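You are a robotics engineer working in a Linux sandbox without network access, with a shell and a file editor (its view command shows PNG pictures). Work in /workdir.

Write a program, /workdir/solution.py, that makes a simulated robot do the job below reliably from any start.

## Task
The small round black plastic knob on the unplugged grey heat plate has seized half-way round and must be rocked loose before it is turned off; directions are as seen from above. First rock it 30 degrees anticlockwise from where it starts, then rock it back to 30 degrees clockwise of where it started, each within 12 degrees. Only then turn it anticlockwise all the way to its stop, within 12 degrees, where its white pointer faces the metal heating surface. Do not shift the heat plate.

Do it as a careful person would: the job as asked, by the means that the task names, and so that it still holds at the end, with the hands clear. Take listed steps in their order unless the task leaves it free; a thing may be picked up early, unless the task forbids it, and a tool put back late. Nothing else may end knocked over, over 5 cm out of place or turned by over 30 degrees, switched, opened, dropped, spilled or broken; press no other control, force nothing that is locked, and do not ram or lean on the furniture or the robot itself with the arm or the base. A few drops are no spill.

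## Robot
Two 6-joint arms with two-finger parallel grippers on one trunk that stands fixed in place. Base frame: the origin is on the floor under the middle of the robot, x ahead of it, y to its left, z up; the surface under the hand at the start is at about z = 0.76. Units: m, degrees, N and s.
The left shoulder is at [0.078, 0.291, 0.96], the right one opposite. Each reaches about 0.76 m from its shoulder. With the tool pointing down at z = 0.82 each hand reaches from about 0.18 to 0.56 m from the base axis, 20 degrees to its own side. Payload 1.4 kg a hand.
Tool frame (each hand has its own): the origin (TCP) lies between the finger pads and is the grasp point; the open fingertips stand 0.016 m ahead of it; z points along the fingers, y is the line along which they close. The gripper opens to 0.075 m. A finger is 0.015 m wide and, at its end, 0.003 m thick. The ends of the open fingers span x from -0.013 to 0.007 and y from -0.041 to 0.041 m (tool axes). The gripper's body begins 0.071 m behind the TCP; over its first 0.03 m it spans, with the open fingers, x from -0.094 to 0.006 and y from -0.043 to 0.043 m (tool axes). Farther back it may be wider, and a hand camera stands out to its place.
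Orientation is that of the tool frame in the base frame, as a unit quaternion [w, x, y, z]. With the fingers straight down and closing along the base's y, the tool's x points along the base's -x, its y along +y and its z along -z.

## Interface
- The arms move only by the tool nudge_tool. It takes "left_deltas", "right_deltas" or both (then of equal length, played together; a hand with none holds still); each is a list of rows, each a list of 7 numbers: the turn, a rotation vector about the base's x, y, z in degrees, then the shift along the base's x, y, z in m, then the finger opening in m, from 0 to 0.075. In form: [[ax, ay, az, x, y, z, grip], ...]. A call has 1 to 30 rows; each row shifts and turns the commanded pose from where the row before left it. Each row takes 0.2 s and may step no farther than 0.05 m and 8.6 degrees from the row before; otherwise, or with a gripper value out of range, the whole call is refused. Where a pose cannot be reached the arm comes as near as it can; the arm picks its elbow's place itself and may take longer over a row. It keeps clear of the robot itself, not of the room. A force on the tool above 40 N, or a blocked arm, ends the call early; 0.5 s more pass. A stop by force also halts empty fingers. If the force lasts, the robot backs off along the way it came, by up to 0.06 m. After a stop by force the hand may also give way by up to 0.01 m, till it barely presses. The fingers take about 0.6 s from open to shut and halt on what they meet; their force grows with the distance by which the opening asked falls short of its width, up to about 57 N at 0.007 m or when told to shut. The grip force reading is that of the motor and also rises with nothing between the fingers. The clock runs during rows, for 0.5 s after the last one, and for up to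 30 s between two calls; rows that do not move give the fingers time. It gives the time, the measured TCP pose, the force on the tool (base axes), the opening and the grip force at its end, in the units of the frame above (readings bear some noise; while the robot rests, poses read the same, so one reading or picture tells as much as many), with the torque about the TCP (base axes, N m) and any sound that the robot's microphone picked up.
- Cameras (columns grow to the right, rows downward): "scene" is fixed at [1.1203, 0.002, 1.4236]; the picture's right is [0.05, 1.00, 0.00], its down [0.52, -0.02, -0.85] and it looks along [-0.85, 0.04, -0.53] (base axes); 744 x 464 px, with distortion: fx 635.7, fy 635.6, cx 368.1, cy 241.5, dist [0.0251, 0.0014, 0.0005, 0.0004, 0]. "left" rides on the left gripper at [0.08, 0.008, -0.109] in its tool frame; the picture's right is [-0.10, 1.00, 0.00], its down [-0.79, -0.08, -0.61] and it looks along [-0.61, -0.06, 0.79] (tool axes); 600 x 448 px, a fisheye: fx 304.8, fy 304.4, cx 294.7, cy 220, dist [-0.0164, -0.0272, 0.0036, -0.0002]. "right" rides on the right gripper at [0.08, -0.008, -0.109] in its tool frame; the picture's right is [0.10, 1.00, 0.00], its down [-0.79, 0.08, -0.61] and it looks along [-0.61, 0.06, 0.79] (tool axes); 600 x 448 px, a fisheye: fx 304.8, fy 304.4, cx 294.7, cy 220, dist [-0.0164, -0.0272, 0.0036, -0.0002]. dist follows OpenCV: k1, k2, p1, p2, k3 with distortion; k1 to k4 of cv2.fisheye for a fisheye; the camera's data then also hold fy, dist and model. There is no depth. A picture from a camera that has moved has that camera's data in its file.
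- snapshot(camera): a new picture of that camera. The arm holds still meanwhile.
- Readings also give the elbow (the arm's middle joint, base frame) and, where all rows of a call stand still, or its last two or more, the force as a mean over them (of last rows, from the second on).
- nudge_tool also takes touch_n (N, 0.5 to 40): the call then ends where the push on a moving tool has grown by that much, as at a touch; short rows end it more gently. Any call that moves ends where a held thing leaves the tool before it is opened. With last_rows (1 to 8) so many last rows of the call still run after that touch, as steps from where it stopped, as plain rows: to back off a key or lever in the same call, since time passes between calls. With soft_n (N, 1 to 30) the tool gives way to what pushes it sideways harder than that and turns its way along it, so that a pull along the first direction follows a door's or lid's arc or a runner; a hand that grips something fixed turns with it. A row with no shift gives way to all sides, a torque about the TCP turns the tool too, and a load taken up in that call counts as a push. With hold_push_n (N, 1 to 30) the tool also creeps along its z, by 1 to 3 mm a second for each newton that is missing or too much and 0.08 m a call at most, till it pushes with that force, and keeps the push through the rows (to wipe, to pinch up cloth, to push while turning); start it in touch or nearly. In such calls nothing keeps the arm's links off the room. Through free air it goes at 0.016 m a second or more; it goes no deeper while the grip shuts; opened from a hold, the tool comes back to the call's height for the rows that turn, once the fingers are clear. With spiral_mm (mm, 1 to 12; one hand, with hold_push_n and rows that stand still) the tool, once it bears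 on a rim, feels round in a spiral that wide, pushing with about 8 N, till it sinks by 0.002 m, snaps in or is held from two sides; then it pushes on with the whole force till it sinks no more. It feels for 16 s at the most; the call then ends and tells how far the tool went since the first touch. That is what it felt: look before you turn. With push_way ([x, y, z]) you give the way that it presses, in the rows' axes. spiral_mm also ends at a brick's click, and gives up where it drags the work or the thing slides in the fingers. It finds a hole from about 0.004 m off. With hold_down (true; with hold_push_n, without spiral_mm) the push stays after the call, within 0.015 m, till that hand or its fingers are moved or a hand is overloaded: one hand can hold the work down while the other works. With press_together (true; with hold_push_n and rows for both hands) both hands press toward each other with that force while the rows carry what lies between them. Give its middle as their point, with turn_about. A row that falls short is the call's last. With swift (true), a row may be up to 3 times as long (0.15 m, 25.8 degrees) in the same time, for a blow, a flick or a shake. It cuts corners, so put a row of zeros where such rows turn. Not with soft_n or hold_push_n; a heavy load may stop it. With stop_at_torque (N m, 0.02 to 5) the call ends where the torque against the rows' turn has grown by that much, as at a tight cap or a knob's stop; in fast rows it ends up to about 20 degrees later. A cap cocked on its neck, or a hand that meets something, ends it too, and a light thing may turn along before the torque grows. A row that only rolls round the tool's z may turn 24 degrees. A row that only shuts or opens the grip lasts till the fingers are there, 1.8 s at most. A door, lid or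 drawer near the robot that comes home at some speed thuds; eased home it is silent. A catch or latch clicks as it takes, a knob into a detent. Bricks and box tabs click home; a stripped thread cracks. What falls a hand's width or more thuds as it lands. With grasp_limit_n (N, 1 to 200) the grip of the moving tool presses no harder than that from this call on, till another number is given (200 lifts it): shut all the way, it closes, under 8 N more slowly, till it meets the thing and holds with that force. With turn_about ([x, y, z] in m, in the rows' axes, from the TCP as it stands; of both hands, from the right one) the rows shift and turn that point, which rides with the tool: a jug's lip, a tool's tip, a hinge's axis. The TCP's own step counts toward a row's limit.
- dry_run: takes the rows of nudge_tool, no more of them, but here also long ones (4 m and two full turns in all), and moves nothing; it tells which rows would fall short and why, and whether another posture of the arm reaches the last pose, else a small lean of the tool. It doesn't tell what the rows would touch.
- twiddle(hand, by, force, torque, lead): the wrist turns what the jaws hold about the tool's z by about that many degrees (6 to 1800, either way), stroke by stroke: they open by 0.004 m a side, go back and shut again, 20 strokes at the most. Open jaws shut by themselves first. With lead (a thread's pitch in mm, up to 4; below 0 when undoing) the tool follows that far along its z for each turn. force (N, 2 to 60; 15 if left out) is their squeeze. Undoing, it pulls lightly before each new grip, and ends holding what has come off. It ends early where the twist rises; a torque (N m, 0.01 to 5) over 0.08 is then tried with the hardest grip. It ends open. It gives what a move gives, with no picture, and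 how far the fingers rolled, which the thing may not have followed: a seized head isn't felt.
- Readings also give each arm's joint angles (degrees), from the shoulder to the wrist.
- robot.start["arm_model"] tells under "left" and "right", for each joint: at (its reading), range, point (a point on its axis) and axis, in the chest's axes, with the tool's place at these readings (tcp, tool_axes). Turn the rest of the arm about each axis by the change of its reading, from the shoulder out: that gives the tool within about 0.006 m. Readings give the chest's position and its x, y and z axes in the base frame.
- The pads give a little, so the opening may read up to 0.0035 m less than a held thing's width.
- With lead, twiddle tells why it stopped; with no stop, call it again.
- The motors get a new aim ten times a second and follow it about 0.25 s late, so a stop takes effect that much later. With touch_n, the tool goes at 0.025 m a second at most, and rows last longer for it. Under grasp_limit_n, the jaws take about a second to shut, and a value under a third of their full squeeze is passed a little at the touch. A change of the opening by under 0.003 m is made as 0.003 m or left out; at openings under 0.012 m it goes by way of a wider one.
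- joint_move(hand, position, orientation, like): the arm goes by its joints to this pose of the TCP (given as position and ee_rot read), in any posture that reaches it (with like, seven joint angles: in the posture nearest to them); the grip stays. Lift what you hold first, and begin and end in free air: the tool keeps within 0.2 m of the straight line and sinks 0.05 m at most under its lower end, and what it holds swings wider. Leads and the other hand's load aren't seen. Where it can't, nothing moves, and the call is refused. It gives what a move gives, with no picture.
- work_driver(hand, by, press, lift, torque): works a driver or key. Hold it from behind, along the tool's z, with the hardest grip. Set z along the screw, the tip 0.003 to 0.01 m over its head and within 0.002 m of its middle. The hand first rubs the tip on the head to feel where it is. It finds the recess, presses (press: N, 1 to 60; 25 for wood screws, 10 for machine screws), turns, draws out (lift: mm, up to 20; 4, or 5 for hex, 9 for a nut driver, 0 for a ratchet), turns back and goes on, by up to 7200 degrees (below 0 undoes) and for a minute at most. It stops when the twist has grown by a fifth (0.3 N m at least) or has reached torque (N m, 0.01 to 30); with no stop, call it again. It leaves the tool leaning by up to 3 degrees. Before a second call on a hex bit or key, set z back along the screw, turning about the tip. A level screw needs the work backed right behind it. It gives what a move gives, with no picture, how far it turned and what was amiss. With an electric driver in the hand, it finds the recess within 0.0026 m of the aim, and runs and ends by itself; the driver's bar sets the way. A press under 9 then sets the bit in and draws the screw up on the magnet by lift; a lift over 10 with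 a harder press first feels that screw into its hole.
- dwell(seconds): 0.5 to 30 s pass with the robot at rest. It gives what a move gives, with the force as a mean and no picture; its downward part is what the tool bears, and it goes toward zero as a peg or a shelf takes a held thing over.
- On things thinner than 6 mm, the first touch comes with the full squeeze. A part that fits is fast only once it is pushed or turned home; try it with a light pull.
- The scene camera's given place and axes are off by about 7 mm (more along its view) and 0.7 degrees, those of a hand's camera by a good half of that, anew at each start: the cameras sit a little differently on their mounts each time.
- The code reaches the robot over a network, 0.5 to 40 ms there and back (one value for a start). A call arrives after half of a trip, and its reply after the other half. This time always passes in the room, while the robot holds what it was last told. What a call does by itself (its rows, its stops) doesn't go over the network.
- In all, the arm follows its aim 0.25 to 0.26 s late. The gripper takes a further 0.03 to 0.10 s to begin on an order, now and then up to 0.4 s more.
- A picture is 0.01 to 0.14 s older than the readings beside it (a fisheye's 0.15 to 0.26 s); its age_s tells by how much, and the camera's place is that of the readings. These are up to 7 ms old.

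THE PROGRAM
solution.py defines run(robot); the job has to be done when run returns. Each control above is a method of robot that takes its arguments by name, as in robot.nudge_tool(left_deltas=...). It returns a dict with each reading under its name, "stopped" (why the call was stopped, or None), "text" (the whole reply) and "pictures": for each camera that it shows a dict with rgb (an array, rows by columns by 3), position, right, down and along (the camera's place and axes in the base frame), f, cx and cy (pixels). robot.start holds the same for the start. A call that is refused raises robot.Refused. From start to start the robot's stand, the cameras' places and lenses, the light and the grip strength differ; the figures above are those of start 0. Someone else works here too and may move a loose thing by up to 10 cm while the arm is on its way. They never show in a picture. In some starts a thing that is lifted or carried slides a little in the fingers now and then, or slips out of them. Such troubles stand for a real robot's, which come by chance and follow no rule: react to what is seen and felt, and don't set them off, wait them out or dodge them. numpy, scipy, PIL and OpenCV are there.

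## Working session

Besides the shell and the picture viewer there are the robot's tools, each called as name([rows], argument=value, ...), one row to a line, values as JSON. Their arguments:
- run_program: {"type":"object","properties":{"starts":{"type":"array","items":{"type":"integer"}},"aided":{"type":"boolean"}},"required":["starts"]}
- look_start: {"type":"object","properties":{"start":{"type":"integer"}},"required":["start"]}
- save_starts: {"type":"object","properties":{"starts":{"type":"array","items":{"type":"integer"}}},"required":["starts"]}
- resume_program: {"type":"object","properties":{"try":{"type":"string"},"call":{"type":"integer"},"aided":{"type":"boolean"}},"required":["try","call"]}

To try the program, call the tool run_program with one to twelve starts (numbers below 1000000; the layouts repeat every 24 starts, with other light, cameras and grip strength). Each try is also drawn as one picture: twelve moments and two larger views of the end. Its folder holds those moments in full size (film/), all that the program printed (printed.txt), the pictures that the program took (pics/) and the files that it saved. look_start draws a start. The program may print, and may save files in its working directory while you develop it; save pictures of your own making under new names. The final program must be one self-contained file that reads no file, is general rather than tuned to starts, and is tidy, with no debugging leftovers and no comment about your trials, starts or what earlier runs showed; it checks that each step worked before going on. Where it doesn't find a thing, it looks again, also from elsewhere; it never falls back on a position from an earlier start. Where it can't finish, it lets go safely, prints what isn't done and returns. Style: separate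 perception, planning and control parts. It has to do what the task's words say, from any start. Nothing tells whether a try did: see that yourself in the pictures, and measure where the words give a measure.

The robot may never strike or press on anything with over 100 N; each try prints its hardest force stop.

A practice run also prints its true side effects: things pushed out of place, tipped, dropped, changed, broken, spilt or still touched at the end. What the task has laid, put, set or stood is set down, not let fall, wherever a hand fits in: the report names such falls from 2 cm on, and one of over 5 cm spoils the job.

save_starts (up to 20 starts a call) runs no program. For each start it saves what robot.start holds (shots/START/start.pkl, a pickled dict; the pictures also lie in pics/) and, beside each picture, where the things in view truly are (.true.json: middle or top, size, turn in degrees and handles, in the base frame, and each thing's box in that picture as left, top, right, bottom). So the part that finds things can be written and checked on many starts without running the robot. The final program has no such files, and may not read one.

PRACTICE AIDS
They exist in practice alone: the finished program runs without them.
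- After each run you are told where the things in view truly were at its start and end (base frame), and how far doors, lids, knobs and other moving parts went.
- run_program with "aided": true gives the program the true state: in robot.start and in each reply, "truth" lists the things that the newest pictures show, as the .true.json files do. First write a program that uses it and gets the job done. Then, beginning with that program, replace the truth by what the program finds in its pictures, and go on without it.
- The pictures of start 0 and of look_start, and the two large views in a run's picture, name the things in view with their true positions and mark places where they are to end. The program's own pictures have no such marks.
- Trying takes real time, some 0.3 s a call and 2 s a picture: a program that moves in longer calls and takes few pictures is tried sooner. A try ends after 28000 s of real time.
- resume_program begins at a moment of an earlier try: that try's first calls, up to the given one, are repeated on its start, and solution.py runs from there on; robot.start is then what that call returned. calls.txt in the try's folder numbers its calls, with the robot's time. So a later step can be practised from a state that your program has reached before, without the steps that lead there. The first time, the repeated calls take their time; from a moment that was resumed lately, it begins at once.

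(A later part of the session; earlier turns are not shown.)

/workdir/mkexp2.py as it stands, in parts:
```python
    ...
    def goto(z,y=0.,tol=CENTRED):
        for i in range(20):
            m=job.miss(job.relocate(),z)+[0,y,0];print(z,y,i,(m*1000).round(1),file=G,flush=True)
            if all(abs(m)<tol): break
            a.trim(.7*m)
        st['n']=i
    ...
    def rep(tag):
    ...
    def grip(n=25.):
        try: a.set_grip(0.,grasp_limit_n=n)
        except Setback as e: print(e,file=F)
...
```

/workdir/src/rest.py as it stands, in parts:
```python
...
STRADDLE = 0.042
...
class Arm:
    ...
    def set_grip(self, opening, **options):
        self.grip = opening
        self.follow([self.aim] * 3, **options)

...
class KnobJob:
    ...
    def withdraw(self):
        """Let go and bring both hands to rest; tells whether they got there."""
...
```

```bash
cd /workdir && cat src/perception.py && cat src/dev.py && cat mkexp2.py
```

```text
"""Rock the heat plate's seized knob loose, then turn it to its OFF stop.

Perception fits a model of the plate's control panel to the pictures, reads the
knob's pointer, and finds the hand camera's true mount from the fingers' outline.
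Planning picks a hand and a leaning grip that keeps the wrist over the knob, so
that the arm's big joints hardly move and the plate is not dragged.
Control steers the fingers onto the knob by sight and turns it in short steps,
reading the pointer after each.

Poses are 4 x 4 matrices, lengths are in m and angles in degrees. The plate frame
has its origin where the knob's axis meets the panel, x toward the heating surface
and z up; pointer angles count anticlockwise from its x, so that OFF is 0.
"""
from dataclasses import dataclass

import cv2
import numpy as np
from numpy.linalg import inv, norm
from scipy.ndimage import gaussian_filter1d
from scipy.spatial.transform import Rotation

# ------------------------------------------------------------------ geometry


def pose(turn=(0, 0, 0), shift=(0, 0, 0)):
    """The pose with this rotation vector and position."""
    matrix = np.eye(4)
    matrix[:3, :3] = Rotation.from_rotvec(turn, degrees=True).as_matrix()
    matrix[:3, 3] = shift
    return matrix


def turn_of(matrix):
    return Rotation.from_matrix(matrix[:3, :3]).as_rotvec(degrees=True)


def yaw_of(matrix):
    return np.degrees(np.arctan2(matrix[1, 0], matrix[0, 0]))


def difference(start, goal):
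    """The turn and the shift, in the base's axes, that lead from start to goal."""
    return np.r_[turn_of(goal @ inv(start)), goal[:3, 3] - start[:3, 3]]


def displaced(start, step):
    """The pose that such a turn and shift lead to."""
    return pose(turn_of(pose(step[:3]) @ start), start[:3, 3] + step[3:])


def transform(matrix, points):
    return points @ matrix[:3, :3].T + matrix[:3, 3]


def wrap(angle):
    return (angle + 180.0) % 360.0 - 180.0


# ---------------------------------------------------------------- perception

# The heat plate's shape; rectangles are (x from, x to, y from, y to) in its frame.
PANEL = (-0.0270, 0.0300, -0.0300, 0.0940)
DISPLAY = (-0.0088, 0.0128, 0.0402, 0.0859)
WARNING = (-0.0235, -0.0185, 0.0410, 0.0880)
HEATING_SURFACE = (0.0340, 0.1950, -0.0260, 0.0900)
HEATING_SURFACE_TOP = 0.008
PANEL_OVER_BENCH = 0.042
KNOB_RADIUS = 0.011
KNOB_TOP = 0.0162
POINTER_SPAN = (0.0040, 0.0092)

# A shut finger's outline as the hand camera sees it, in the tool frame: down its
# inner face's far edge, round the tip and up its outer ridge.
FINGER = np.array([[-0.0472, 0.0021, -0.0320], [-0.0177, 0.0000, 0.0000],
                   [-0.0049, 0.0001, 0.0150], [0.0062, 0.0001, 0.0150],
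                   [0.0062, 0.0027, 0.0150], [0.0064, 0.0074, -0.0123],
                   [0.0066, 0.0222, -0.0480]])
FINGER_SAMPLES = (10, 5, 3, 1, 7, 10)


class View:
    """A picture with its lens, its reported pose and, for a hand camera, the grip's opening."""

    def __init__(self, picture, opening=None):
        self.lens = picture
        self.opening = opening
        rgb = np.asarray(picture["rgb"], np.float32)
        self.grey = rgb.mean(axis=2)
        self.warmth = np.log((rgb[..., 0] + 10) / (rgb[..., 2] + 10))
        self.clear = np.zeros_like(self.grey)
        self.clear[3:-3, 3:-3] = 1
        axes = np.column_stack([picture["right"], picture["down"], picture["along"]])
        self.pose = pose(turn_of(axes), picture["position"])

    def project(self, points):
        """Pixels of points in the camera's frame; those out of its field land off the picture."""
        x, y, z = np.moveaxis(points, -1, 0)
        k = self.lens.get("dist", np.zeros(5))
        radius = np.hypot(x, y) + 1e-12
        angle = np.arctan2(radius, z)
        if self.lens.get("model") == "fisheye":
            a2 = angle ** 2
            scale = angle * (1 + a2 * (k[0] + a2 * (k[1] + a2 * (k[2] + a2 * k[3])))) / radius
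            u, v = x * scale, y * scale
        else:
            x, y = x / np.maximum(z, 1e-3), y / np.maximum(z, 1e-3)
            r2 = x * x + y * y
            scale = 1 + r2 * (k[0] + r2 * (k[1] + r2 * k[4]))
            u = x * scale + 2 * k[2] * x * y + k[3] * (r2 + 2 * x * x)
            v = y * scale + 2 * k[3] * x * y + k[2] * (r2 + 2 * y * y)
        pixels = np.stack([self.lens["cx"] + u * self.lens["f"],
                           self.lens["cy"] + v * self.lens.get("fy", self.lens["f"])], axis=-1)
        return np.where((angle < 1.05)[..., None], pixels, -100.0)

    def mask_gripper(self, mount):
        """Mark the pixels that the fingers and the gripper's body cover."""
        base = [[0.007, 0.027, -0.066], [0.007, 0.002, -0.072], [-0.062, 0.003, -0.048]]
        for side in (-1, 1):
            corners = finger_corners(np.vstack([FINGER, base]), side, self.opening)
            polygon = np.rint(self.project(transform(inv(mount), corners))).astype(np.int32)
            cv2.fillPoly(self.clear, [polygon], 0)
            cv2.polylines(self.clear, [polygon], True, 0, 7)
            self.clear[polygon[len(FINGER) - 1, 1] + 25:] = 0

    def shows(self, pixels):
        return sample(self.clear, pixels) > 0.99


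def sample(image, pixels):
    """The image's values at a list or a grid of pixels."""
    grid = np.asarray(pixels, np.float32).reshape(len(pixels), -1, 2)
    return cv2.remap(image, grid, None, cv2.INTER_LINEAR).reshape(pixels.shape[:-1])


def finger_corners(corners, side, opening):
    return (corners + [0, opening / 2, 0]) * [1, side, 1]


def outline(corners, counts):
    """Points along a polyline, each with a second one just ahead of it: shape (n, 2, 3)."""
    pieces = []
    for start, end, count in zip(corners, corners[1:], counts):
        points = start + (np.arange(count)[:, None] + 0.5) / count * (end - start)
        pieces.append(np.stack([points, points + 1e-4 * (end - start) / norm(end - start)], 1))
    return np.concatenate(pieces)


def rectangle_outline(box, short, long):
    x0, x1, y0, y1 = box
    corners = np.array([[x0, y0, 0], [x0, y1, 0], [x1, y1, 0], [x1, y0, 0], [x0, y0, 0]])
    return outline(corners, (long, short, long, short))


def fingers_outline(opening):
    return np.concatenate([
        outline(finger_corners(FINGER, 1, opening), FINGER_SAMPLES),
        outline(finger_corners(FINGER, -1, opening)[::-1], FINGER_SAMPLES[::-1])])


def inside(points, box, margin=0.0):
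    x, y = points[..., 0], points[..., 1]
    return ((x > box[0] - margin) & (x < box[1] + margin)
            & (y > box[2] - margin) & (y < box[3] + margin))


def project_outline(view, edges, placing):
    """Pixels and outward normals of an outline that runs clockwise in the picture."""
    pixels = view.project(transform(placing, edges))
    along = pixels[:, 1] - pixels[:, 0]
    normals = along[:, ::-1] * [1, -1] / (norm(along, axis=1, keepdims=True) + 1e-12)
    return pixels[:, 0], normals


def find_edges(view, edges, placing, reach):
    """Match outline points to the strongest outward brightening within reach pixels."""
    pixels, normals = project_outline(view, edges, placing)
    pitch, pad = 0.25, 8
    offsets = np.arange(-reach - pad * pitch, reach + (pad + 0.5) * pitch, pitch)
    profiles = sample(view.grey, pixels[:, None] + normals[:, None] * offsets[:, None])
    slopes = gaussian_filter1d(profiles, 2.5, axis=1, order=1) / pitch
    peaks = slopes >= np.maximum(np.roll(slopes, 1, axis=1), np.roll(slopes, -1, axis=1))
    best = np.argmax((peaks * slopes / (profiles + 15))[:, pad:-pad], axis=1) + pad
    before, peak, after = (slopes[np.arange(len(best)), best + i] for i in (-1, 0, 1))
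    found = (peak >= np.maximum(before, after)) & (peak > 2.5)
    offset = offsets[best] + 0.5 * pitch * (before - after) / (before - 2 * peak + after - 1e-9)
    return edges[found, 0], (pixels + normals * offset[:, None])[found], normals[found]


def fit_outlines(outlines, guess, spread, reaches):
    """Fit a thing's pose in the camera's frame to (view, outline) pairs.

    spread tells how far each of its three turns and shifts may lie from the guess.
    """
    def misfit(change):
        placing = guess @ pose(*np.split(change * spread, 2))
        return np.concatenate([
            np.sum((view.project(transform(placing, points)) - pixels) * normals, axis=1)
            for view, points, pixels, normals in matches])

    change, placing = np.zeros(6), guess
    for reach in reaches:
        matches = [(view, *find_edges(view, edges, placing, reach)) for view, edges in outlines]
        for scale in (reach, reach / 2, reach / 4, reach / 4):
            error = misfit(change)
            slopes = np.column_stack([(misfit(change + 1e-3 * e) - error) / 1e-3
                                      for e in np.eye(6)])
            weighted = slopes.T / (scale ** 2 + error ** 2)
            change = change - np.linalg.solve(weighted @ slopes + np.eye(6),
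                                              weighted @ error + change)
        placing = guess @ pose(*np.split(change * spread, 2))
    return placing


def support(view, edges, placing):
    """The share of an outline that lies on edges in the picture."""
    if len(edges) < 6:
        return 0.0
    points, pixels, _ = find_edges(view, edges, placing, 1.5)
    gaps = norm(view.project(transform(placing, points)) - pixels, axis=1)
    return np.sum(gaps < 0.8) / len(edges)


def find_mount(views, nominal):
    """The hand camera's pose in the tool frame, or None if the fingers don't stand out."""
    steps = np.linspace(-0.015, 0.015, 21)
    shifts = np.stack(np.meshgrid(steps, steps, steps), axis=-1).reshape(-1, 3)
    outlines = [(view, fingers_outline(view.opening)) for view in views]
    score = np.zeros(len(shifts))
    for view, edges in outlines:
        down, right = np.gradient(cv2.GaussianBlur(np.log(view.grey + 10), (0, 0), 2))
        strength = np.hypot(right, down) + 0.02
        _, normals = project_outline(view, edges, inv(nominal))
        pixels = view.project(transform(inv(nominal), edges[:, 0] + shifts[:, None]))
        score += sample(right / strength, pixels) @ normals[:, 0]
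        score += sample(down / strength, pixels) @ normals[:, 1]
    guess = inv(nominal) @ pose(shift=shifts[np.argmax(score)])
    placing = fit_outlines(outlines, guess, np.repeat([0.4, 0.004], 3), (4, 2, 1.5))
    share = np.mean([support(view, edges, placing) for view, edges in outlines])
    return inv(placing) if share > 0.5 else None


def exposed(view, placing, points):
    """Which points on the panel are hidden by neither gripper, knob nor heating surface."""
    rays = inv(placing)[:3, 3] - points
    rays = rays / np.maximum(rays[:, 2:], 1e-6)
    hidden = inside(points + rays * HEATING_SURFACE_TOP, HEATING_SURFACE, 0.001)
    for height in (KNOB_TOP / 2, KNOB_TOP):
        hidden |= norm((points + rays * height)[:, :2], axis=1) < KNOB_RADIUS + 0.002
    return ~hidden & view.shows(view.project(transform(placing, points)))


def has_panel_colours(view, placing):
    """Whether the display is darker and the warning yellower than the panel, where they show."""
    def level(image, box):
        grid = np.meshgrid(np.linspace(*box[:2], 7)[1:-1], np.linspace(*box[2:], 30)[1:-1], 0)
        points = np.stack(grid, axis=-1).reshape(-1, 3)
        points = points[exposed(view, placing, points)]
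        if len(points) < 20:
            return np.nan
        return sample(image, view.project(transform(placing, points))).mean()

    bare = (WARNING[1] + 0.001, DISPLAY[0] - 0.001, KNOB_RADIUS * 2, DISPLAY[3])
    too_light = level(view.grey, DISPLAY) > 0.8 * level(view.grey, bare)
    too_blue = level(view.warmth, WARNING) < level(view.warmth, bare) + 0.1
    return not (too_light or too_blue)


def refine_plate(view, guess, tilt):
    """Fit the panel's edges from a guess; gives the share of them that match, and the pose."""
    edges = np.concatenate([rectangle_outline(PANEL, 16, 30), rectangle_outline(DISPLAY, 8, 16)])
    spread = np.array([tilt, tilt, 5.0, 0.01, 0.01, 0.01])
    wide = np.clip(0.003 * view.lens["f"] / norm(guess[:3, 3]), 2.5, 7)
    # From a rough guess, the panel's rear edge is easily mistaken for the heating surface's.
    distinct = edges[edges[:, 0, 0] < PANEL[1]]
    placing = guess
    for chosen, reaches in ((distinct, (wide, wide / 2)), (edges, (2, 1.5))):
        visible = chosen[exposed(view, placing, chosen[:, 0])]
        if len(visible) < 0.3 * len(chosen):
            return 0.0, placing
        placing = fit_outlines([(view, visible)], placing, spread, reaches)
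    crosswise = visible[:, 0, 0] == visible[:, 1, 0]
    return min(support(view, visible[part], placing) for part in (crosswise, ~crosswise)), placing


def fit_plate(view, guess, tilt):
    """The plate's pose near a guess, in the camera's frame; None if the picture shows none."""
    offsets = 0.006 * np.array([[0, 0, 0], [-1, 0, 0], [1, 0, 0], [0, -1, 0], [0, 1, 0]])
    fits = [refine_plate(view, guess @ pose(shift=offset), tilt) for offset in offsets]
    share, placing = max(fits, key=lambda fit: fit[0])
    return placing if share > 0.85 and has_panel_colours(view, placing) else None


def panel_candidates(view, frame, extent, yaws):
    """Poses, best first, at which the panel's pattern shows in the plane z = 0 of frame."""
    pitch, half = 0.002, 41
    middle = np.array([0.005, np.mean(PANEL[2:]), 0.0])

    def grid(count):
        steps = np.arange(-count, count + 1) * pitch
        return np.stack(np.meshgrid(steps, steps, 0, indexing="ij"), axis=-1)[:, :, 0]

    def total(image, kernel):
        return cv2.matchTemplate(image, kernel, cv2.TM_CCORR)

    plane = grid(int(extent / pitch) + half) + middle
    pixels = view.project(transform(frame, plane))
    seen = view.shows(pixels).astype(np.float32)
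    image = np.log((sample(view.grey, pixels) + 15) / 80) * seen
    found = []
    for yaw in yaws:
        spots = transform(pose((0, 0, -yaw), middle), grid(half))
        used = (inside(spots, PANEL, 0.005)
                | inside(spots - [0.016, 0, 0], PANEL)).astype(np.float32)
        boxes = [inside(spots, box) for box in (DISPLAY, WARNING, PANEL, HEATING_SURFACE)]
        pattern = np.select(boxes, [-1.0, 0.2, -0.1, 0.4], 0.55).astype(np.float32) * used
        count = np.maximum(total(seen, used), 1)
        mean_image, mean_pattern = total(image, used) / count, total(seen, pattern) / count
        covariance = total(image, pattern) / count - mean_image * mean_pattern
        variances = (np.maximum(total(image ** 2, used) / count - mean_image ** 2, 0.02)
                     * np.maximum(total(seen, pattern ** 2) / count - mean_pattern ** 2, 0.05))
        coverage = count / used.sum()
        score = covariance / np.sqrt(variances) * coverage ** 0.15 * (coverage > 0.45)
        peaks = (score == cv2.dilate(score, np.ones((15, 15)))) & (score > 0.5)
        for row, column in np.argwhere(peaks):
            centre = plane[row + half, column + half]
            found.append((score[row, column], pose((0, 0, yaw), centre) @ pose(shift=-middle)))
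    found.sort(key=lambda item: -item[0])
    return [frame @ candidate for _, candidate in found[:12]]


def search_plate(view, frame, extent, yaws, tilt):
    """Search round frame (given in the camera's frame) for the plate; its pose there, or None."""
    for candidate in panel_candidates(view, frame, extent, yaws):
        placing = fit_plate(view, candidate, tilt)
        if placing is not None:
            return placing
    return None


def read_pointer(view, placing):
    """The white pointer's angle in the plate frame, or None if it doesn't stand out."""
    angles = np.arange(-180.0, 180.0, 0.5)
    outward = np.column_stack([np.cos(np.radians(angles)), np.sin(np.radians(angles)), 0 * angles])
    across = np.cross([0, 0, 1], outward)
    bar = outward[:, None] * np.linspace(*POINTER_SPAN, 12)[:, None] + [0, 0, KNOB_TOP]

    def stripe(offset):
        return sample(view.grey, view.project(transform(placing, bar + offset * across[:, None])))

    white = (stripe(-0.0006) + stripe(0) + stripe(0.0006)) / 3
    contrast = np.mean(white - (stripe(-0.0022) + stripe(0.0022)) / 2, axis=1)
    best = np.argmax(contrast)
    away = wrap(angles - angles[best])
    if contrast[best] < max(8.0, 2 * contrast[abs(away) > 40].max()):
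        return None
    weights = np.maximum(contrast - contrast[best] / 2, 0)
    return float(wrap(angles[best] + weights @ away / weights.sum()))


# ---- dev harness
import pickle as _p
_run=run
_F=open('dev.txt','w')
def _w(*a): print(*a,file=_F,flush=True)
np.set_printoptions(linewidth=200,suppress=True)
_S=np.repeat([1,1000],3)
_LOG=[]
class _Rob:
    def __init__(s,r): s.r=r;s.start=r.start;s.Refused=r.Refused;s.truth=None;s.n=0
    def __getattr__(s,n):
        def f(**k):
            o=getattr(s.r,n)(**k);s.n+=1
            t={x['name']:x for x in o.get('truth',[])}
            if 'heat plate dial' in t: s.truth=(t['heat plate dial']['now'],t['heat plate dial']['pivot'],t.get('heat plate',{}).get('yaw'))
            _LOG.append((n,k,{a:b for a,b in o.items() if a!='truth'},s.truth));return o
        return f
_look=KnobJob.look
def _l(s):
    ex=s.track.at(s.swing);p,ptr=_look(s);a=s.arm;r=a.reading;h=a.hand
    if p is None: _w(s.robot.n,'NOPLATE');return p,ptr
    G=pose(shift=GRIP_POINT);Z=pose((0,0,-s.plan.heading-s.swing))
    _w(s.robot.n,'sw %.0f ptr %.1f'%(s.swing,np.nan if ptr is None else ptr),s.robot.truth or '','trk',(difference(ex,p)*_S).round(1),'rel',(difference(Z@s.plan.tool(s.swing)@G,Z@inv(p)@a.tool@G)*_S).round(1),'lag',(difference(a.aim,a.tool)*_S).round(1)[2:],'F',np.round(r.get(h+'_mean force',0)),'Tz',r[h+'_torque'][2],'w',a.opening)
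    return p,ptr
KnobJob.look=_l
_re=KnobJob.rehearse
def _r(s,p):
    _w(s.plan);_re(s,p);_w('ptr',s.pointer,'drift',(difference(s.track.at(-60),s.track.at(60))*_S).round(1))
KnobJob.rehearse=_r
def run(robot):
    _p.dump({k:v for k,v in robot.start.items()},open('start.pkl','wb'))
    try: _run(_Rob(robot))
    finally: _p.dump(_LOG,open('log.pkl','wb'))
import sys
open('solution.py','w').write(open('src/perception.py').read()+open('src/rest.py').read()+'''
def run(robot):
    np.set_printoptions(linewidth=200,suppress=True)
    F=open('dev.txt','w');G=open('steer.txt','w');last=[None];st={}
    job=KnobJob(robot);job.withdraw();plate=job.find_plate();job.choose_plan(plate,0);job.rehearse(plate)
    a,plan=job.arm,job.plan;h=a.hand;job.swing=-30.;a.grip=STRADDLE;print(plan,file=F)
    a.move(job.track.at(-30)@plan.tool(-30,HOVER))
    def goto(z,y=0.,tol=CENTRED):
        for i in range(20):
            m=job.miss(job.relocate(),z)+[0,y,0];print(z,y,i,(m*1000).round(1),file=G,flush=True)
            if all(abs(m)<tol): break
            a.trim(.7*m)
        st['n']=i
    goto(.016,tol=.003);goto(.005,tol=.002)
    def rep(tag):
        o=robot.snapshot(camera=h);p,_=job.sight(View(o['pictures'][h],a.opening),job.track.at(job.swing))
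        t={x['name']:x for x in o['truth']}
        g=None if p is None else (-job.miss(p,0)*[1000,1000,-1000]).round(1)
        if p is not None: job.track.correct(job.swing,p)
        pl=t.get('heat plate plug',{})
        s=(t['heat plate']['centre'],t['heat plate']['yaw'],pl.get('yaw'),pl.get('tilt'),[c[2] for c in t.get('heat plate cord',{}).get('corners',[])])
        print(tag,st.pop('n',''),a.reading['clock'],g,a.opening,a.reading[h+'_finger_force'],s if s!=last[0] else '',file=F,flush=True,end='\\n' if tag=='open' else '| ');last[0]=s
        st['big']=abs(t['heat plate']['yaw']+135)>1
    def grip(n=25.):
        try: a.set_grip(0.,grasp_limit_n=n)
        except Setback as e: print(e,file=F)
'''+sys.stdin.read())
```

```bash
cd /workdir && python mkexp2.py <<'EOF'
    for k in range(6):
        goto(0)
        rep('pre')
        grip(15.)
        rep('shut')
        a.set_grip(STRADDLE)
        rep('open')
        if st['big']: break
        goto(.005,y=.002*(-1)**k,tol=.001)
    job.withdraw()
EOF
ls; ls runs 2>/dev/null | tail -5
```

```text
ba.pkl
ba.py
cam.py
ds
fing.py
fing2.py
grips.py
js.py
kick.py
lg.py
mkexp.py
mkexp2.py
mont.py
mounts.pkl
pics
replay.py
runs
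shots
solution.py
src
src_v6
start0
t1.py
t2.py
t3.py
t4.py
t5.py
t6.py
t7.py
tab.py
v
013_start1
013_start5
014_start0
014_start1
014_start5
```

run_program(starts=[0,1,2,4], aided=true)

```text
start 0: the program ran to its end; ended at 77 s after 74 calls; force stops 0; side effects: heat plate plug tipped; heat plate plug was pushed out of place; heat plate was pushed out of place; heat plate cord was pushed out of place; picture: runs/015_start0/film.png
truly, at the start (base frame, m): heat plate dial middle [0.405, 0.045, 0.812], turned to 90.0 degrees (shut 0.0, open 180.0); bottle cap middle [0.276, -0.29, 0.883], turned -135.0 degrees; bottom cover middle [0.148, -0.17, 0.762], turned -133.0 degrees; heat plate plug middle [0.417, -0.148, 0.781], turned -136.0 degrees; small dish middle [0.339, -0.226, 0.771], turned -135.0 degrees; heat plate cord middle [0.459, -0.083, 0.813]; alcohol bottle middle [0.276, -0.29, 0.824], turned -135.0 degrees; heat plate middle [0.488, 0.007, 0.785], turned -135.0 degrees; screen cloth middle [0.209, -0.374, 0.761], its own corners [[0.211, -0.273, 0.761], [0.113, -0.37, 0.761], [0.206, -0.471, 0.761], [0.304, -0.374, 0.761]], 100% lying open; phone middle [0.46, -0.304, 0.764], turned -131.0 degrees; phone middle [0.4, -0.371, 0.764], turned -138.0 degrees; small taped carton middle [0.571, -0.172, 0.771], turned -107.0 degrees; precision screwdriver middle [0.584, 0.243, 0.767], turned 39.0 degrees; silver driver swivel middle [0.623, 0.195, 0.77], turned to -0.0 degrees (shut 0.0, open 360.0); test key middle [0.266, -0.461, 0.776], slid to -0.0 (shut 0.0, open 0.002); battery tester middle [0.304, -0.46, 0.771], turned -135.0 degrees
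truly, at the end (base frame, m): heat plate dial middle [0.384, 0.108, 0.813], turned to 180.0 degrees (shut 0.0, open 180.0); bottle cap middle [0.276, -0.29, 0.883], turned -135.0 degrees; alcohol bottle middle [0.276, -0.29, 0.824], turned -135.0 degrees; small dish middle [0.339, -0.226, 0.771], turned -135.0 degrees; heat plate middle [0.296, 0.092, 0.782], turned 79.0 degrees; bottom cover middle [0.148, -0.17, 0.762], turned -133.0 degrees; heat plate cord middle [0.252, 0.17, 0.735]; screen cloth middle [0.209, -0.374, 0.761], its own corners [[0.211, -0.273, 0.761], [0.113, -0.37, 0.761], [0.206, -0.471, 0.761], [0.304, -0.374, 0.761]], 100% lying open; phone middle [0.4, -0.371, 0.764], turned -138.0 degrees; phone middle [0.46, -0.304, 0.764], turned -131.0 degrees; test key middle [0.266, -0.461, 0.776], slid to -0.0 (shut 0.0, open 0.002); battery tester middle [0.304, -0.46, 0.771], turned -135.0 degrees; small taped carton middle [0.571, -0.172, 0.771], turned -107.0 degrees; precision screwdriver middle [0.584, 0.243, 0.767], turned 39.0 degrees; opening card middle [0.565, 0.36, 0.763], turned -110.0 degrees; silver driver swivel middle [0.623, 0.195, 0.77], turned to -0.0 degrees (shut 0.0, open 360.0)
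truly, parts that move: heat plate dial turns from 0 (shut) to 180 (open) degrees: 90 at the start, 89.9 to 180 on the way, 180 at the end; silver driver swivel turns from 0 (shut) to 360 (open) degrees: -0 at the start, -0 to -0 on the way, -0 at the end; test key slides from 0 (shut) to 2 (open) mm: -0 at the start, -0 to -0 on the way, -0 at the end; notebook cover turns from 0 (shut) to 180 (open) degrees: -0 at the start, -0 to -0 on the way, -0 at the end; earbud case lid turns from 0 (shut) to 105 (open) degrees: -0 at the start, -0 to -0 on the way, -0 at the end

start 1: the program ran to its end; ended at 80 s after 84 calls; force stops 0; side effects: heat plate plug tipped; heat plate was pushed out of place; heat plate cord was pushed out of place; picture: runs/015_start1/film.png
truly, at the start (base frame, m): heat plate dial middle [0.441, 0.009, 0.812], turned to 90.0 degrees (shut 0.0, open 180.0); heat plate plug middle [0.453, -0.183, 0.781], turned -136.0 degrees; heat plate cord middle [0.494, -0.118, 0.813]; bottle cap middle [0.311, -0.325, 0.883], turned -135.0 degrees; small dish middle [0.375, -0.262, 0.771], turned -135.0 degrees; alcohol bottle middle [0.311, -0.325, 0.824], turned -135.0 degrees; heat plate middle [0.523, -0.028, 0.785], turned -135.0 degrees; phone middle [0.495, -0.339, 0.764], turned -131.0 degrees; small taped carton middle [0.606, -0.207, 0.771], turned -107.0 degrees; bottom cover middle [0.184, -0.205, 0.762], turned -133.0 degrees; phone middle [0.435, -0.407, 0.764], turned -138.0 degrees; screen cloth middle [0.244, -0.409, 0.761], its own corners [[0.246, -0.308, 0.761], [0.148, -0.405, 0.761], [0.241, -0.506, 0.761], [0.339, -0.41, 0.761]], 100% lying open; sealed antistatic bag middle [0.712, -0.118, 0.762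]; tester contact pins middle [0.383, -0.503, 0.778], slid to -0.0 (shut 0.0, open 0.002); battery tester middle [0.339, -0.495, 0.771], turned -135.0 degrees; test key middle [0.301, -0.496, 0.776], slid to -0.0 (shut 0.0, open 0.002)
truly, at the end (base frame, m): heat plate dial middle [0.445, 0.012, 0.812], turned to 119.8 degrees (shut 0.0, open 180.0); bottle cap middle [0.311, -0.325, 0.883], turned -135.0 degrees; alcohol bottle middle [0.311, -0.325, 0.824], turned -135.0 degrees; bottom cover middle [0.184, -0.205, 0.762], turned -133.0 degrees; small dish middle [0.375, -0.262, 0.771], turned -135.0 degrees; screen cloth middle [0.244, -0.409, 0.761], its own corners [[0.246, -0.308, 0.761], [0.148, -0.405, 0.761], [0.241, -0.506, 0.761], [0.339, -0.41, 0.761]], 100% lying open; phone middle [0.435, -0.407, 0.764], turned -138.0 degrees; test key middle [0.301, -0.496, 0.776], slid to -0.0 (shut 0.0, open 0.002); phone middle [0.495, -0.339, 0.764], turned -131.0 degrees; battery tester middle [0.339, -0.495, 0.771], turned -135.0 degrees; heat plate plug middle [0.555, -0.133, 0.779], turned -87.0 degrees; heat plate cord middle [0.568, -0.074, 0.832]; heat plate middle [0.533, 0.032, 0.785], turned -98.0 degrees; small taped carton middle [0.606, -0.207, 0.771], turned -107.0 degrees; opening card middle [0.6, 0.324, 0.763], turned -110.0 degrees; precision screwdriver middle [0.619, 0.207, 0.767], turned 39.0 degrees
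truly, parts that move: heat plate dial turns from 0 (shut) to 180 (open) degrees: 90 at the start, 89.9 to 122 on the way, 119.8 at the end; tester contact pins slides from 0 (shut) to 2 (open) mm: -0 at the start, -0 to -0 on the way, -0 at the end; test key slides from 0 (shut) to 2 (open) mm: -0 at the start, -0 to -0 on the way, -0 at the end; silver driver swivel turns from 0 (shut) to 360 (open) degrees: -0 at the start, -0 to -0 on the way, -0 at the end; notebook cover turns from 0 (shut) to 180 (open) degrees: -0 at the start, -0 to -0 on the way, -0 at the end; earbud case lid turns from 0 (shut) to 105 (open) degrees: -0 at the start, -0 to -0 on the way, -0 at the end

start 2: the program ran to its end; ended at 73 s after 70 calls; force stops 0; side effects: none; picture: runs/015_start2/film.png
truly, at the start (base frame, m): heat plate dial middle [0.476, -0.026, 0.812], turned to 90.0 degrees (shut 0.0, open 180.0); bottle cap middle [0.347, -0.361, 0.883], turned -135.0 degrees; bottom cover middle [0.219, -0.24, 0.762], turned -133.0 degrees; heat plate plug middle [0.488, -0.219, 0.781], turned -136.0 degrees; alcohol bottle middle [0.347, -0.361, 0.824], turned -135.0 degrees; heat plate cord middle [0.53, -0.154, 0.813]; small dish middle [0.41, -0.297, 0.771], turned -135.0 degrees; heat plate middle [0.559, -0.063, 0.785], turned -135.0 degrees; precision screwdriver middle [0.654, 0.172, 0.767], turned 39.0 degrees; screen cloth middle [0.28, -0.445, 0.761], its own corners [[0.282, -0.344, 0.761], [0.184, -0.44, 0.761], [0.277, -0.541, 0.761], [0.375, -0.445, 0.761]], 100% lying open; silver driver swivel middle [0.693, 0.124, 0.77], turned to -0.0 degrees (shut 0.0, open 360.0); phone middle [0.53, -0.375, 0.764], turned -131.0 degrees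; phone middle [0.47, -0.442, 0.764], turned -138.0 degrees; small taped carton middle [0.641, -0.242, 0.771], turned -107.0 degrees; tweezers leg middle [0.707, 0.234, 0.768], turned to -0.0 degrees (shut 0.0, open 5.0); memory stick middle [0.737, 0.047, 0.775], turned -132.0 degrees
truly, at the end (base frame, m): heat plate dial middle [0.477, -0.025, 0.812], turned to 89.9 degrees (shut 0.0, open 180.0); bottle cap middle [0.347, -0.361, 0.883], turned -135.0 degrees; bottom cover middle [0.219, -0.24, 0.762], turned -133.0 degrees; alcohol bottle middle [0.347, -0.361, 0.824], turned -135.0 degrees; small dish middle [0.41, -0.297, 0.771], turned -135.0 degrees; heat plate plug middle [0.49, -0.22, 0.781], turned -131.0 degrees; screen cloth middle [0.28, -0.445, 0.761], its own corners [[0.282, -0.344, 0.761], [0.184, -0.44, 0.761], [0.277, -0.541, 0.761], [0.375, -0.445, 0.761]], 100% lying open; heat plate cord middle [0.53, -0.157, 0.819]; phone middle [0.47, -0.442, 0.764], turned -138.0 degrees; test key middle [0.337, -0.532, 0.776], slid to -0.0 (shut 0.0, open 0.002); phone middle [0.53, -0.375, 0.764], turned -131.0 degrees; battery tester middle [0.375, -0.53, 0.771], turned -135.0 degrees; heat plate middle [0.561, -0.059, 0.785], turned -133.0 degrees; opening card middle [0.635, 0.289, 0.763], turned -110.0 degrees
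truly, parts that move: heat plate dial turns from 0 (shut) to 180 (open) degrees: 90 at the start, 89.9 to 90 on the way, 89.9 at the end; silver driver swivel turns from 0 (shut) to 360 (open) degrees: -0 at the start, -0 to -0 on the way, -0 at the end; tweezers leg turns from 0 (shut) to 5 (open) degrees: -0 at the start, -0 to -0 on the way, -0 at the end; test key slides from 0 (shut) to 2 (open) mm: -0 at the start, -0 to -0 on the way, -0 at the end; notebook cover turns from 0 (shut) to 180 (open) degrees: -0 at the start, -0 to -0 on the way, -0 at the end; earbud case lid turns from 0 (shut) to 105 (open) degrees: -0 at the start, -0 to -0 on the way, -0 at the end

start 4: the program ran to its end; ended at 76 s after 76 calls; force stops 0; side effects: heat plate plug tipped; heat plate was pushed out of place; heat plate cord was pushed out of place; picture: runs/015_start4/film.png
truly, at the start (base frame, m): heat plate dial middle [0.441, 0.009, 0.812], turned to 90.0 degrees (shut 0.0, open 180.0); bottle cap middle [0.311, -0.325, 0.883], turned -135.0 degrees; heat plate cord middle [0.494, -0.118, 0.813]; heat plate plug middle [0.453, -0.183, 0.781], turned -136.0 degrees; small dish middle [0.375, -0.262, 0.771], turned -135.0 degrees; alcohol bottle middle [0.311, -0.325, 0.824], turned -135.0 degrees; bottom cover middle [0.184, -0.205, 0.762], turned -133.0 degrees; heat plate middle [0.523, -0.028, 0.785], turned -135.0 degrees; phone middle [0.495, -0.339, 0.764], turned -131.0 degrees; small taped carton middle [0.606, -0.207, 0.771], turned -107.0 degrees; screen cloth middle [0.244, -0.409, 0.761], its own corners [[0.247, -0.308, 0.761], [0.148, -0.405, 0.761], [0.241, -0.506, 0.761], [0.34, -0.41, 0.761]], 100% lying open;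 phone middle [0.435, -0.407, 0.764], turned -138.0 degrees; precision screwdriver middle [0.619, 0.208, 0.767], turned 39.0 degrees; opening card middle [0.6, 0.324, 0.763], turned -110.0 degrees; test key middle [0.301, -0.496, 0.776], slid to -0.0 (shut 0.0, open 0.002); battery tester middle [0.34, -0.495, 0.771], turned -135.0 degrees
truly, at the end (base frame, m): heat plate dial middle [0.443, 0.013, 0.812], turned to 119.8 degrees (shut 0.0, open 180.0); bottle cap middle [0.311, -0.325, 0.883], turned -135.0 degrees; alcohol bottle middle [0.311, -0.325, 0.824], turned -135.0 degrees; bottom cover middle [0.184, -0.205, 0.762], turned -133.0 degrees; small dish middle [0.375, -0.262, 0.771], turned -135.0 degrees; screen cloth middle [0.244, -0.409, 0.761], its own corners [[0.247, -0.308, 0.761], [0.148, -0.405, 0.761], [0.241, -0.506, 0.761], [0.34, -0.41, 0.761]], 100% lying open; phone middle [0.435, -0.407, 0.764], turned -138.0 degrees; test key middle [0.301, -0.496, 0.776], slid to -0.0 (shut 0.0, open 0.002); phone middle [0.495, -0.339, 0.764], turned -131.0 degrees; battery tester middle [0.34, -0.495, 0.771], turned -135.0 degrees; heat plate cord middle [0.57, -0.065, 0.832]; heat plate plug middle [0.561, -0.124, 0.779], turned -83.0 degrees; heat plate middle [0.531, 0.037, 0.785], turned -95.0 degrees; small taped carton middle [0.606, -0.207, 0.771], turned -107.0 degrees; opening card middle [0.6, 0.324, 0.763], turned -110.0 degrees; precision screwdriver middle [0.619, 0.208, 0.767], turned 39.0 degrees
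truly, parts that move: heat plate dial turns from 0 (shut) to 180 (open) degrees: 90 at the start, 90 to 121.9 on the way, 119.8 at the end; test key slides from 0 (shut) to 2 (open) mm: -0 at the start, -0 to -0 on the way, -0 at the end; notebook cover turns from 0 (shut) to 180 (open) degrees: -0 at the start, -0 to -0 on the way, -0 at the end; earbud case lid turns from 0 (shut) to 105 (open) degrees: -0 at the start, -0 to -0 on the way, -0 at the end; silver driver swivel turns from 0 (shut) to 360 (open) degrees: -0 at the start, -0 to -0 on the way, -0 at the end
```

```bash
cd /workdir && for s in 0 1 2 4; do echo == $s; cat runs/015_start$s/dev.txt; done; ls runs/015_start0 runs/015_start0/film
```

```text
== 0
Plan(hand='left', heading=np.float64(4.756291790446284), lean=13.5, sweep=68)
pre 6 41.6 [ 0.1  0.1 -0.3] 0.0422 0.1 ([0.488, 0.007, 0.785], -135.0, -136.0, 1, [0.782, 0.812, 0.802, 0.793])| shut  44.7 [ 0.1 -0.  -0.3] 0.0235 13.6 | open  46.6 [ 0.1 -0.  -0.2] 0.0425 0.0 
pre 6 57.3 [ 0.4  0.3 -0.1] 0.0425 0.0 | the left arm stopped short: stopped in row 5 (left hand): the held thing left the tool; the commanded pose is now the measured one
shut  61.5 None 0.0 17.4 ([0.296, 0.092, 0.782], 79.0, -1.0, 73, [0.662, 0.629, 0.773, 0.773])| open  63.6 None 0.0422 0.0 ([0.296, 0.092, 0.782], 79.0, None, None, [0.728, 0.728, 0.773, 0.773])
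== 1
Plan(hand='left', heading=np.float64(7.294067396480926), lean=13.5, sweep=68)
pre 3 40.1 [-0.2  0.4 -0.4] 0.0421 0.1 ([0.523, -0.028, 0.785], -135.0, -136.0, 1, [0.782, 0.812, 0.802, 0.793])| shut  43.0 [-0.2 -0.  -0.4] 0.0235 14.1 | open  44.8 [-0.2 -0.  -0.5] 0.0424 0.0 
pre 12 61.9 [-0.5  0.3  0.9] 0.0424 0.1 | shut  64.8 None 0.0235 10.9 ([0.533, 0.031, 0.785], -98.0, -86.0, 40, [0.806, 0.784, 0.809, 0.838])| open  66.7 None 0.0416 0.1 ([0.533, 0.032, 0.785], -98.0, -87.0, 41, [0.806, 0.784, 0.809, 0.839])
== 2
Plan(hand='left', heading=np.float64(5.959543605792419), lean=19.0, sweep=40)
pre 2 39.5 [-0.4 -0.2  0.5] 0.0418 0.0 ([0.559, -0.063, 0.785], -135.0, -136.0, 1, [0.782, 0.812, 0.802, 0.793])| shut  42.4 [-0.3  0.1  0.5] 0.0232 13.7 | open  44.2 [-0.3  0.   0.4] 0.0425 0.1 
pre 4 52.4 [-0.2 -0.2 -0.2] 0.0425 0.0 | shut  55.3 [ 2.4  0.  -3.4] 0.0236 11.9 | open  58.0 [ 1.5 -0.6 -3.6] 0.0415 0.0 ([0.561, -0.059, 0.785], -133.0, -131.0, 10, [0.784, 0.808, 0.811, 0.797])
== 4
Plan(hand='left', heading=np.float64(7.232541248676085), lean=13.5, sweep=68)
pre 8 44.3 [ 0.   0.1 -0.7] 0.042 0.0 ([0.523, -0.028, 0.785], -135.0, -136.0, 1, [0.782, 0.812, 0.802, 0.793])| shut  47.2 [ 0.3  0.1 -0.5] 0.0234 14.1 | open  49.0 [ 0.3  0.1 -0.4] 0.0423 0.1 
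pre 4 57.0 [ 0.1 -0.  -0. ] 0.0423 0.1 | shut  60.1 None 0.0235 11.8 ([0.531, 0.037, 0.785], -95.0, -83.0, 39, [0.806, 0.784, 0.808, 0.838])| open  62.0 None 0.0425 0.1 ([0.531, 0.037, 0.785], -95.0, -83.0, 39, [0.806, 0.784, 0.809, 0.838])
runs/015_start0:
calls.txt
dev.txt
film
film.png
pics
printed.txt
solution.py
steer.txt

runs/015_start0/film:
00_0s.png
01_5s.png
02_10s.png
03_17s.png
04_22s.png
05_33s.png
06_38s.png
07_51s.png
08_56s.png
09_62s.png
10_75s.png
11_77s.png
```

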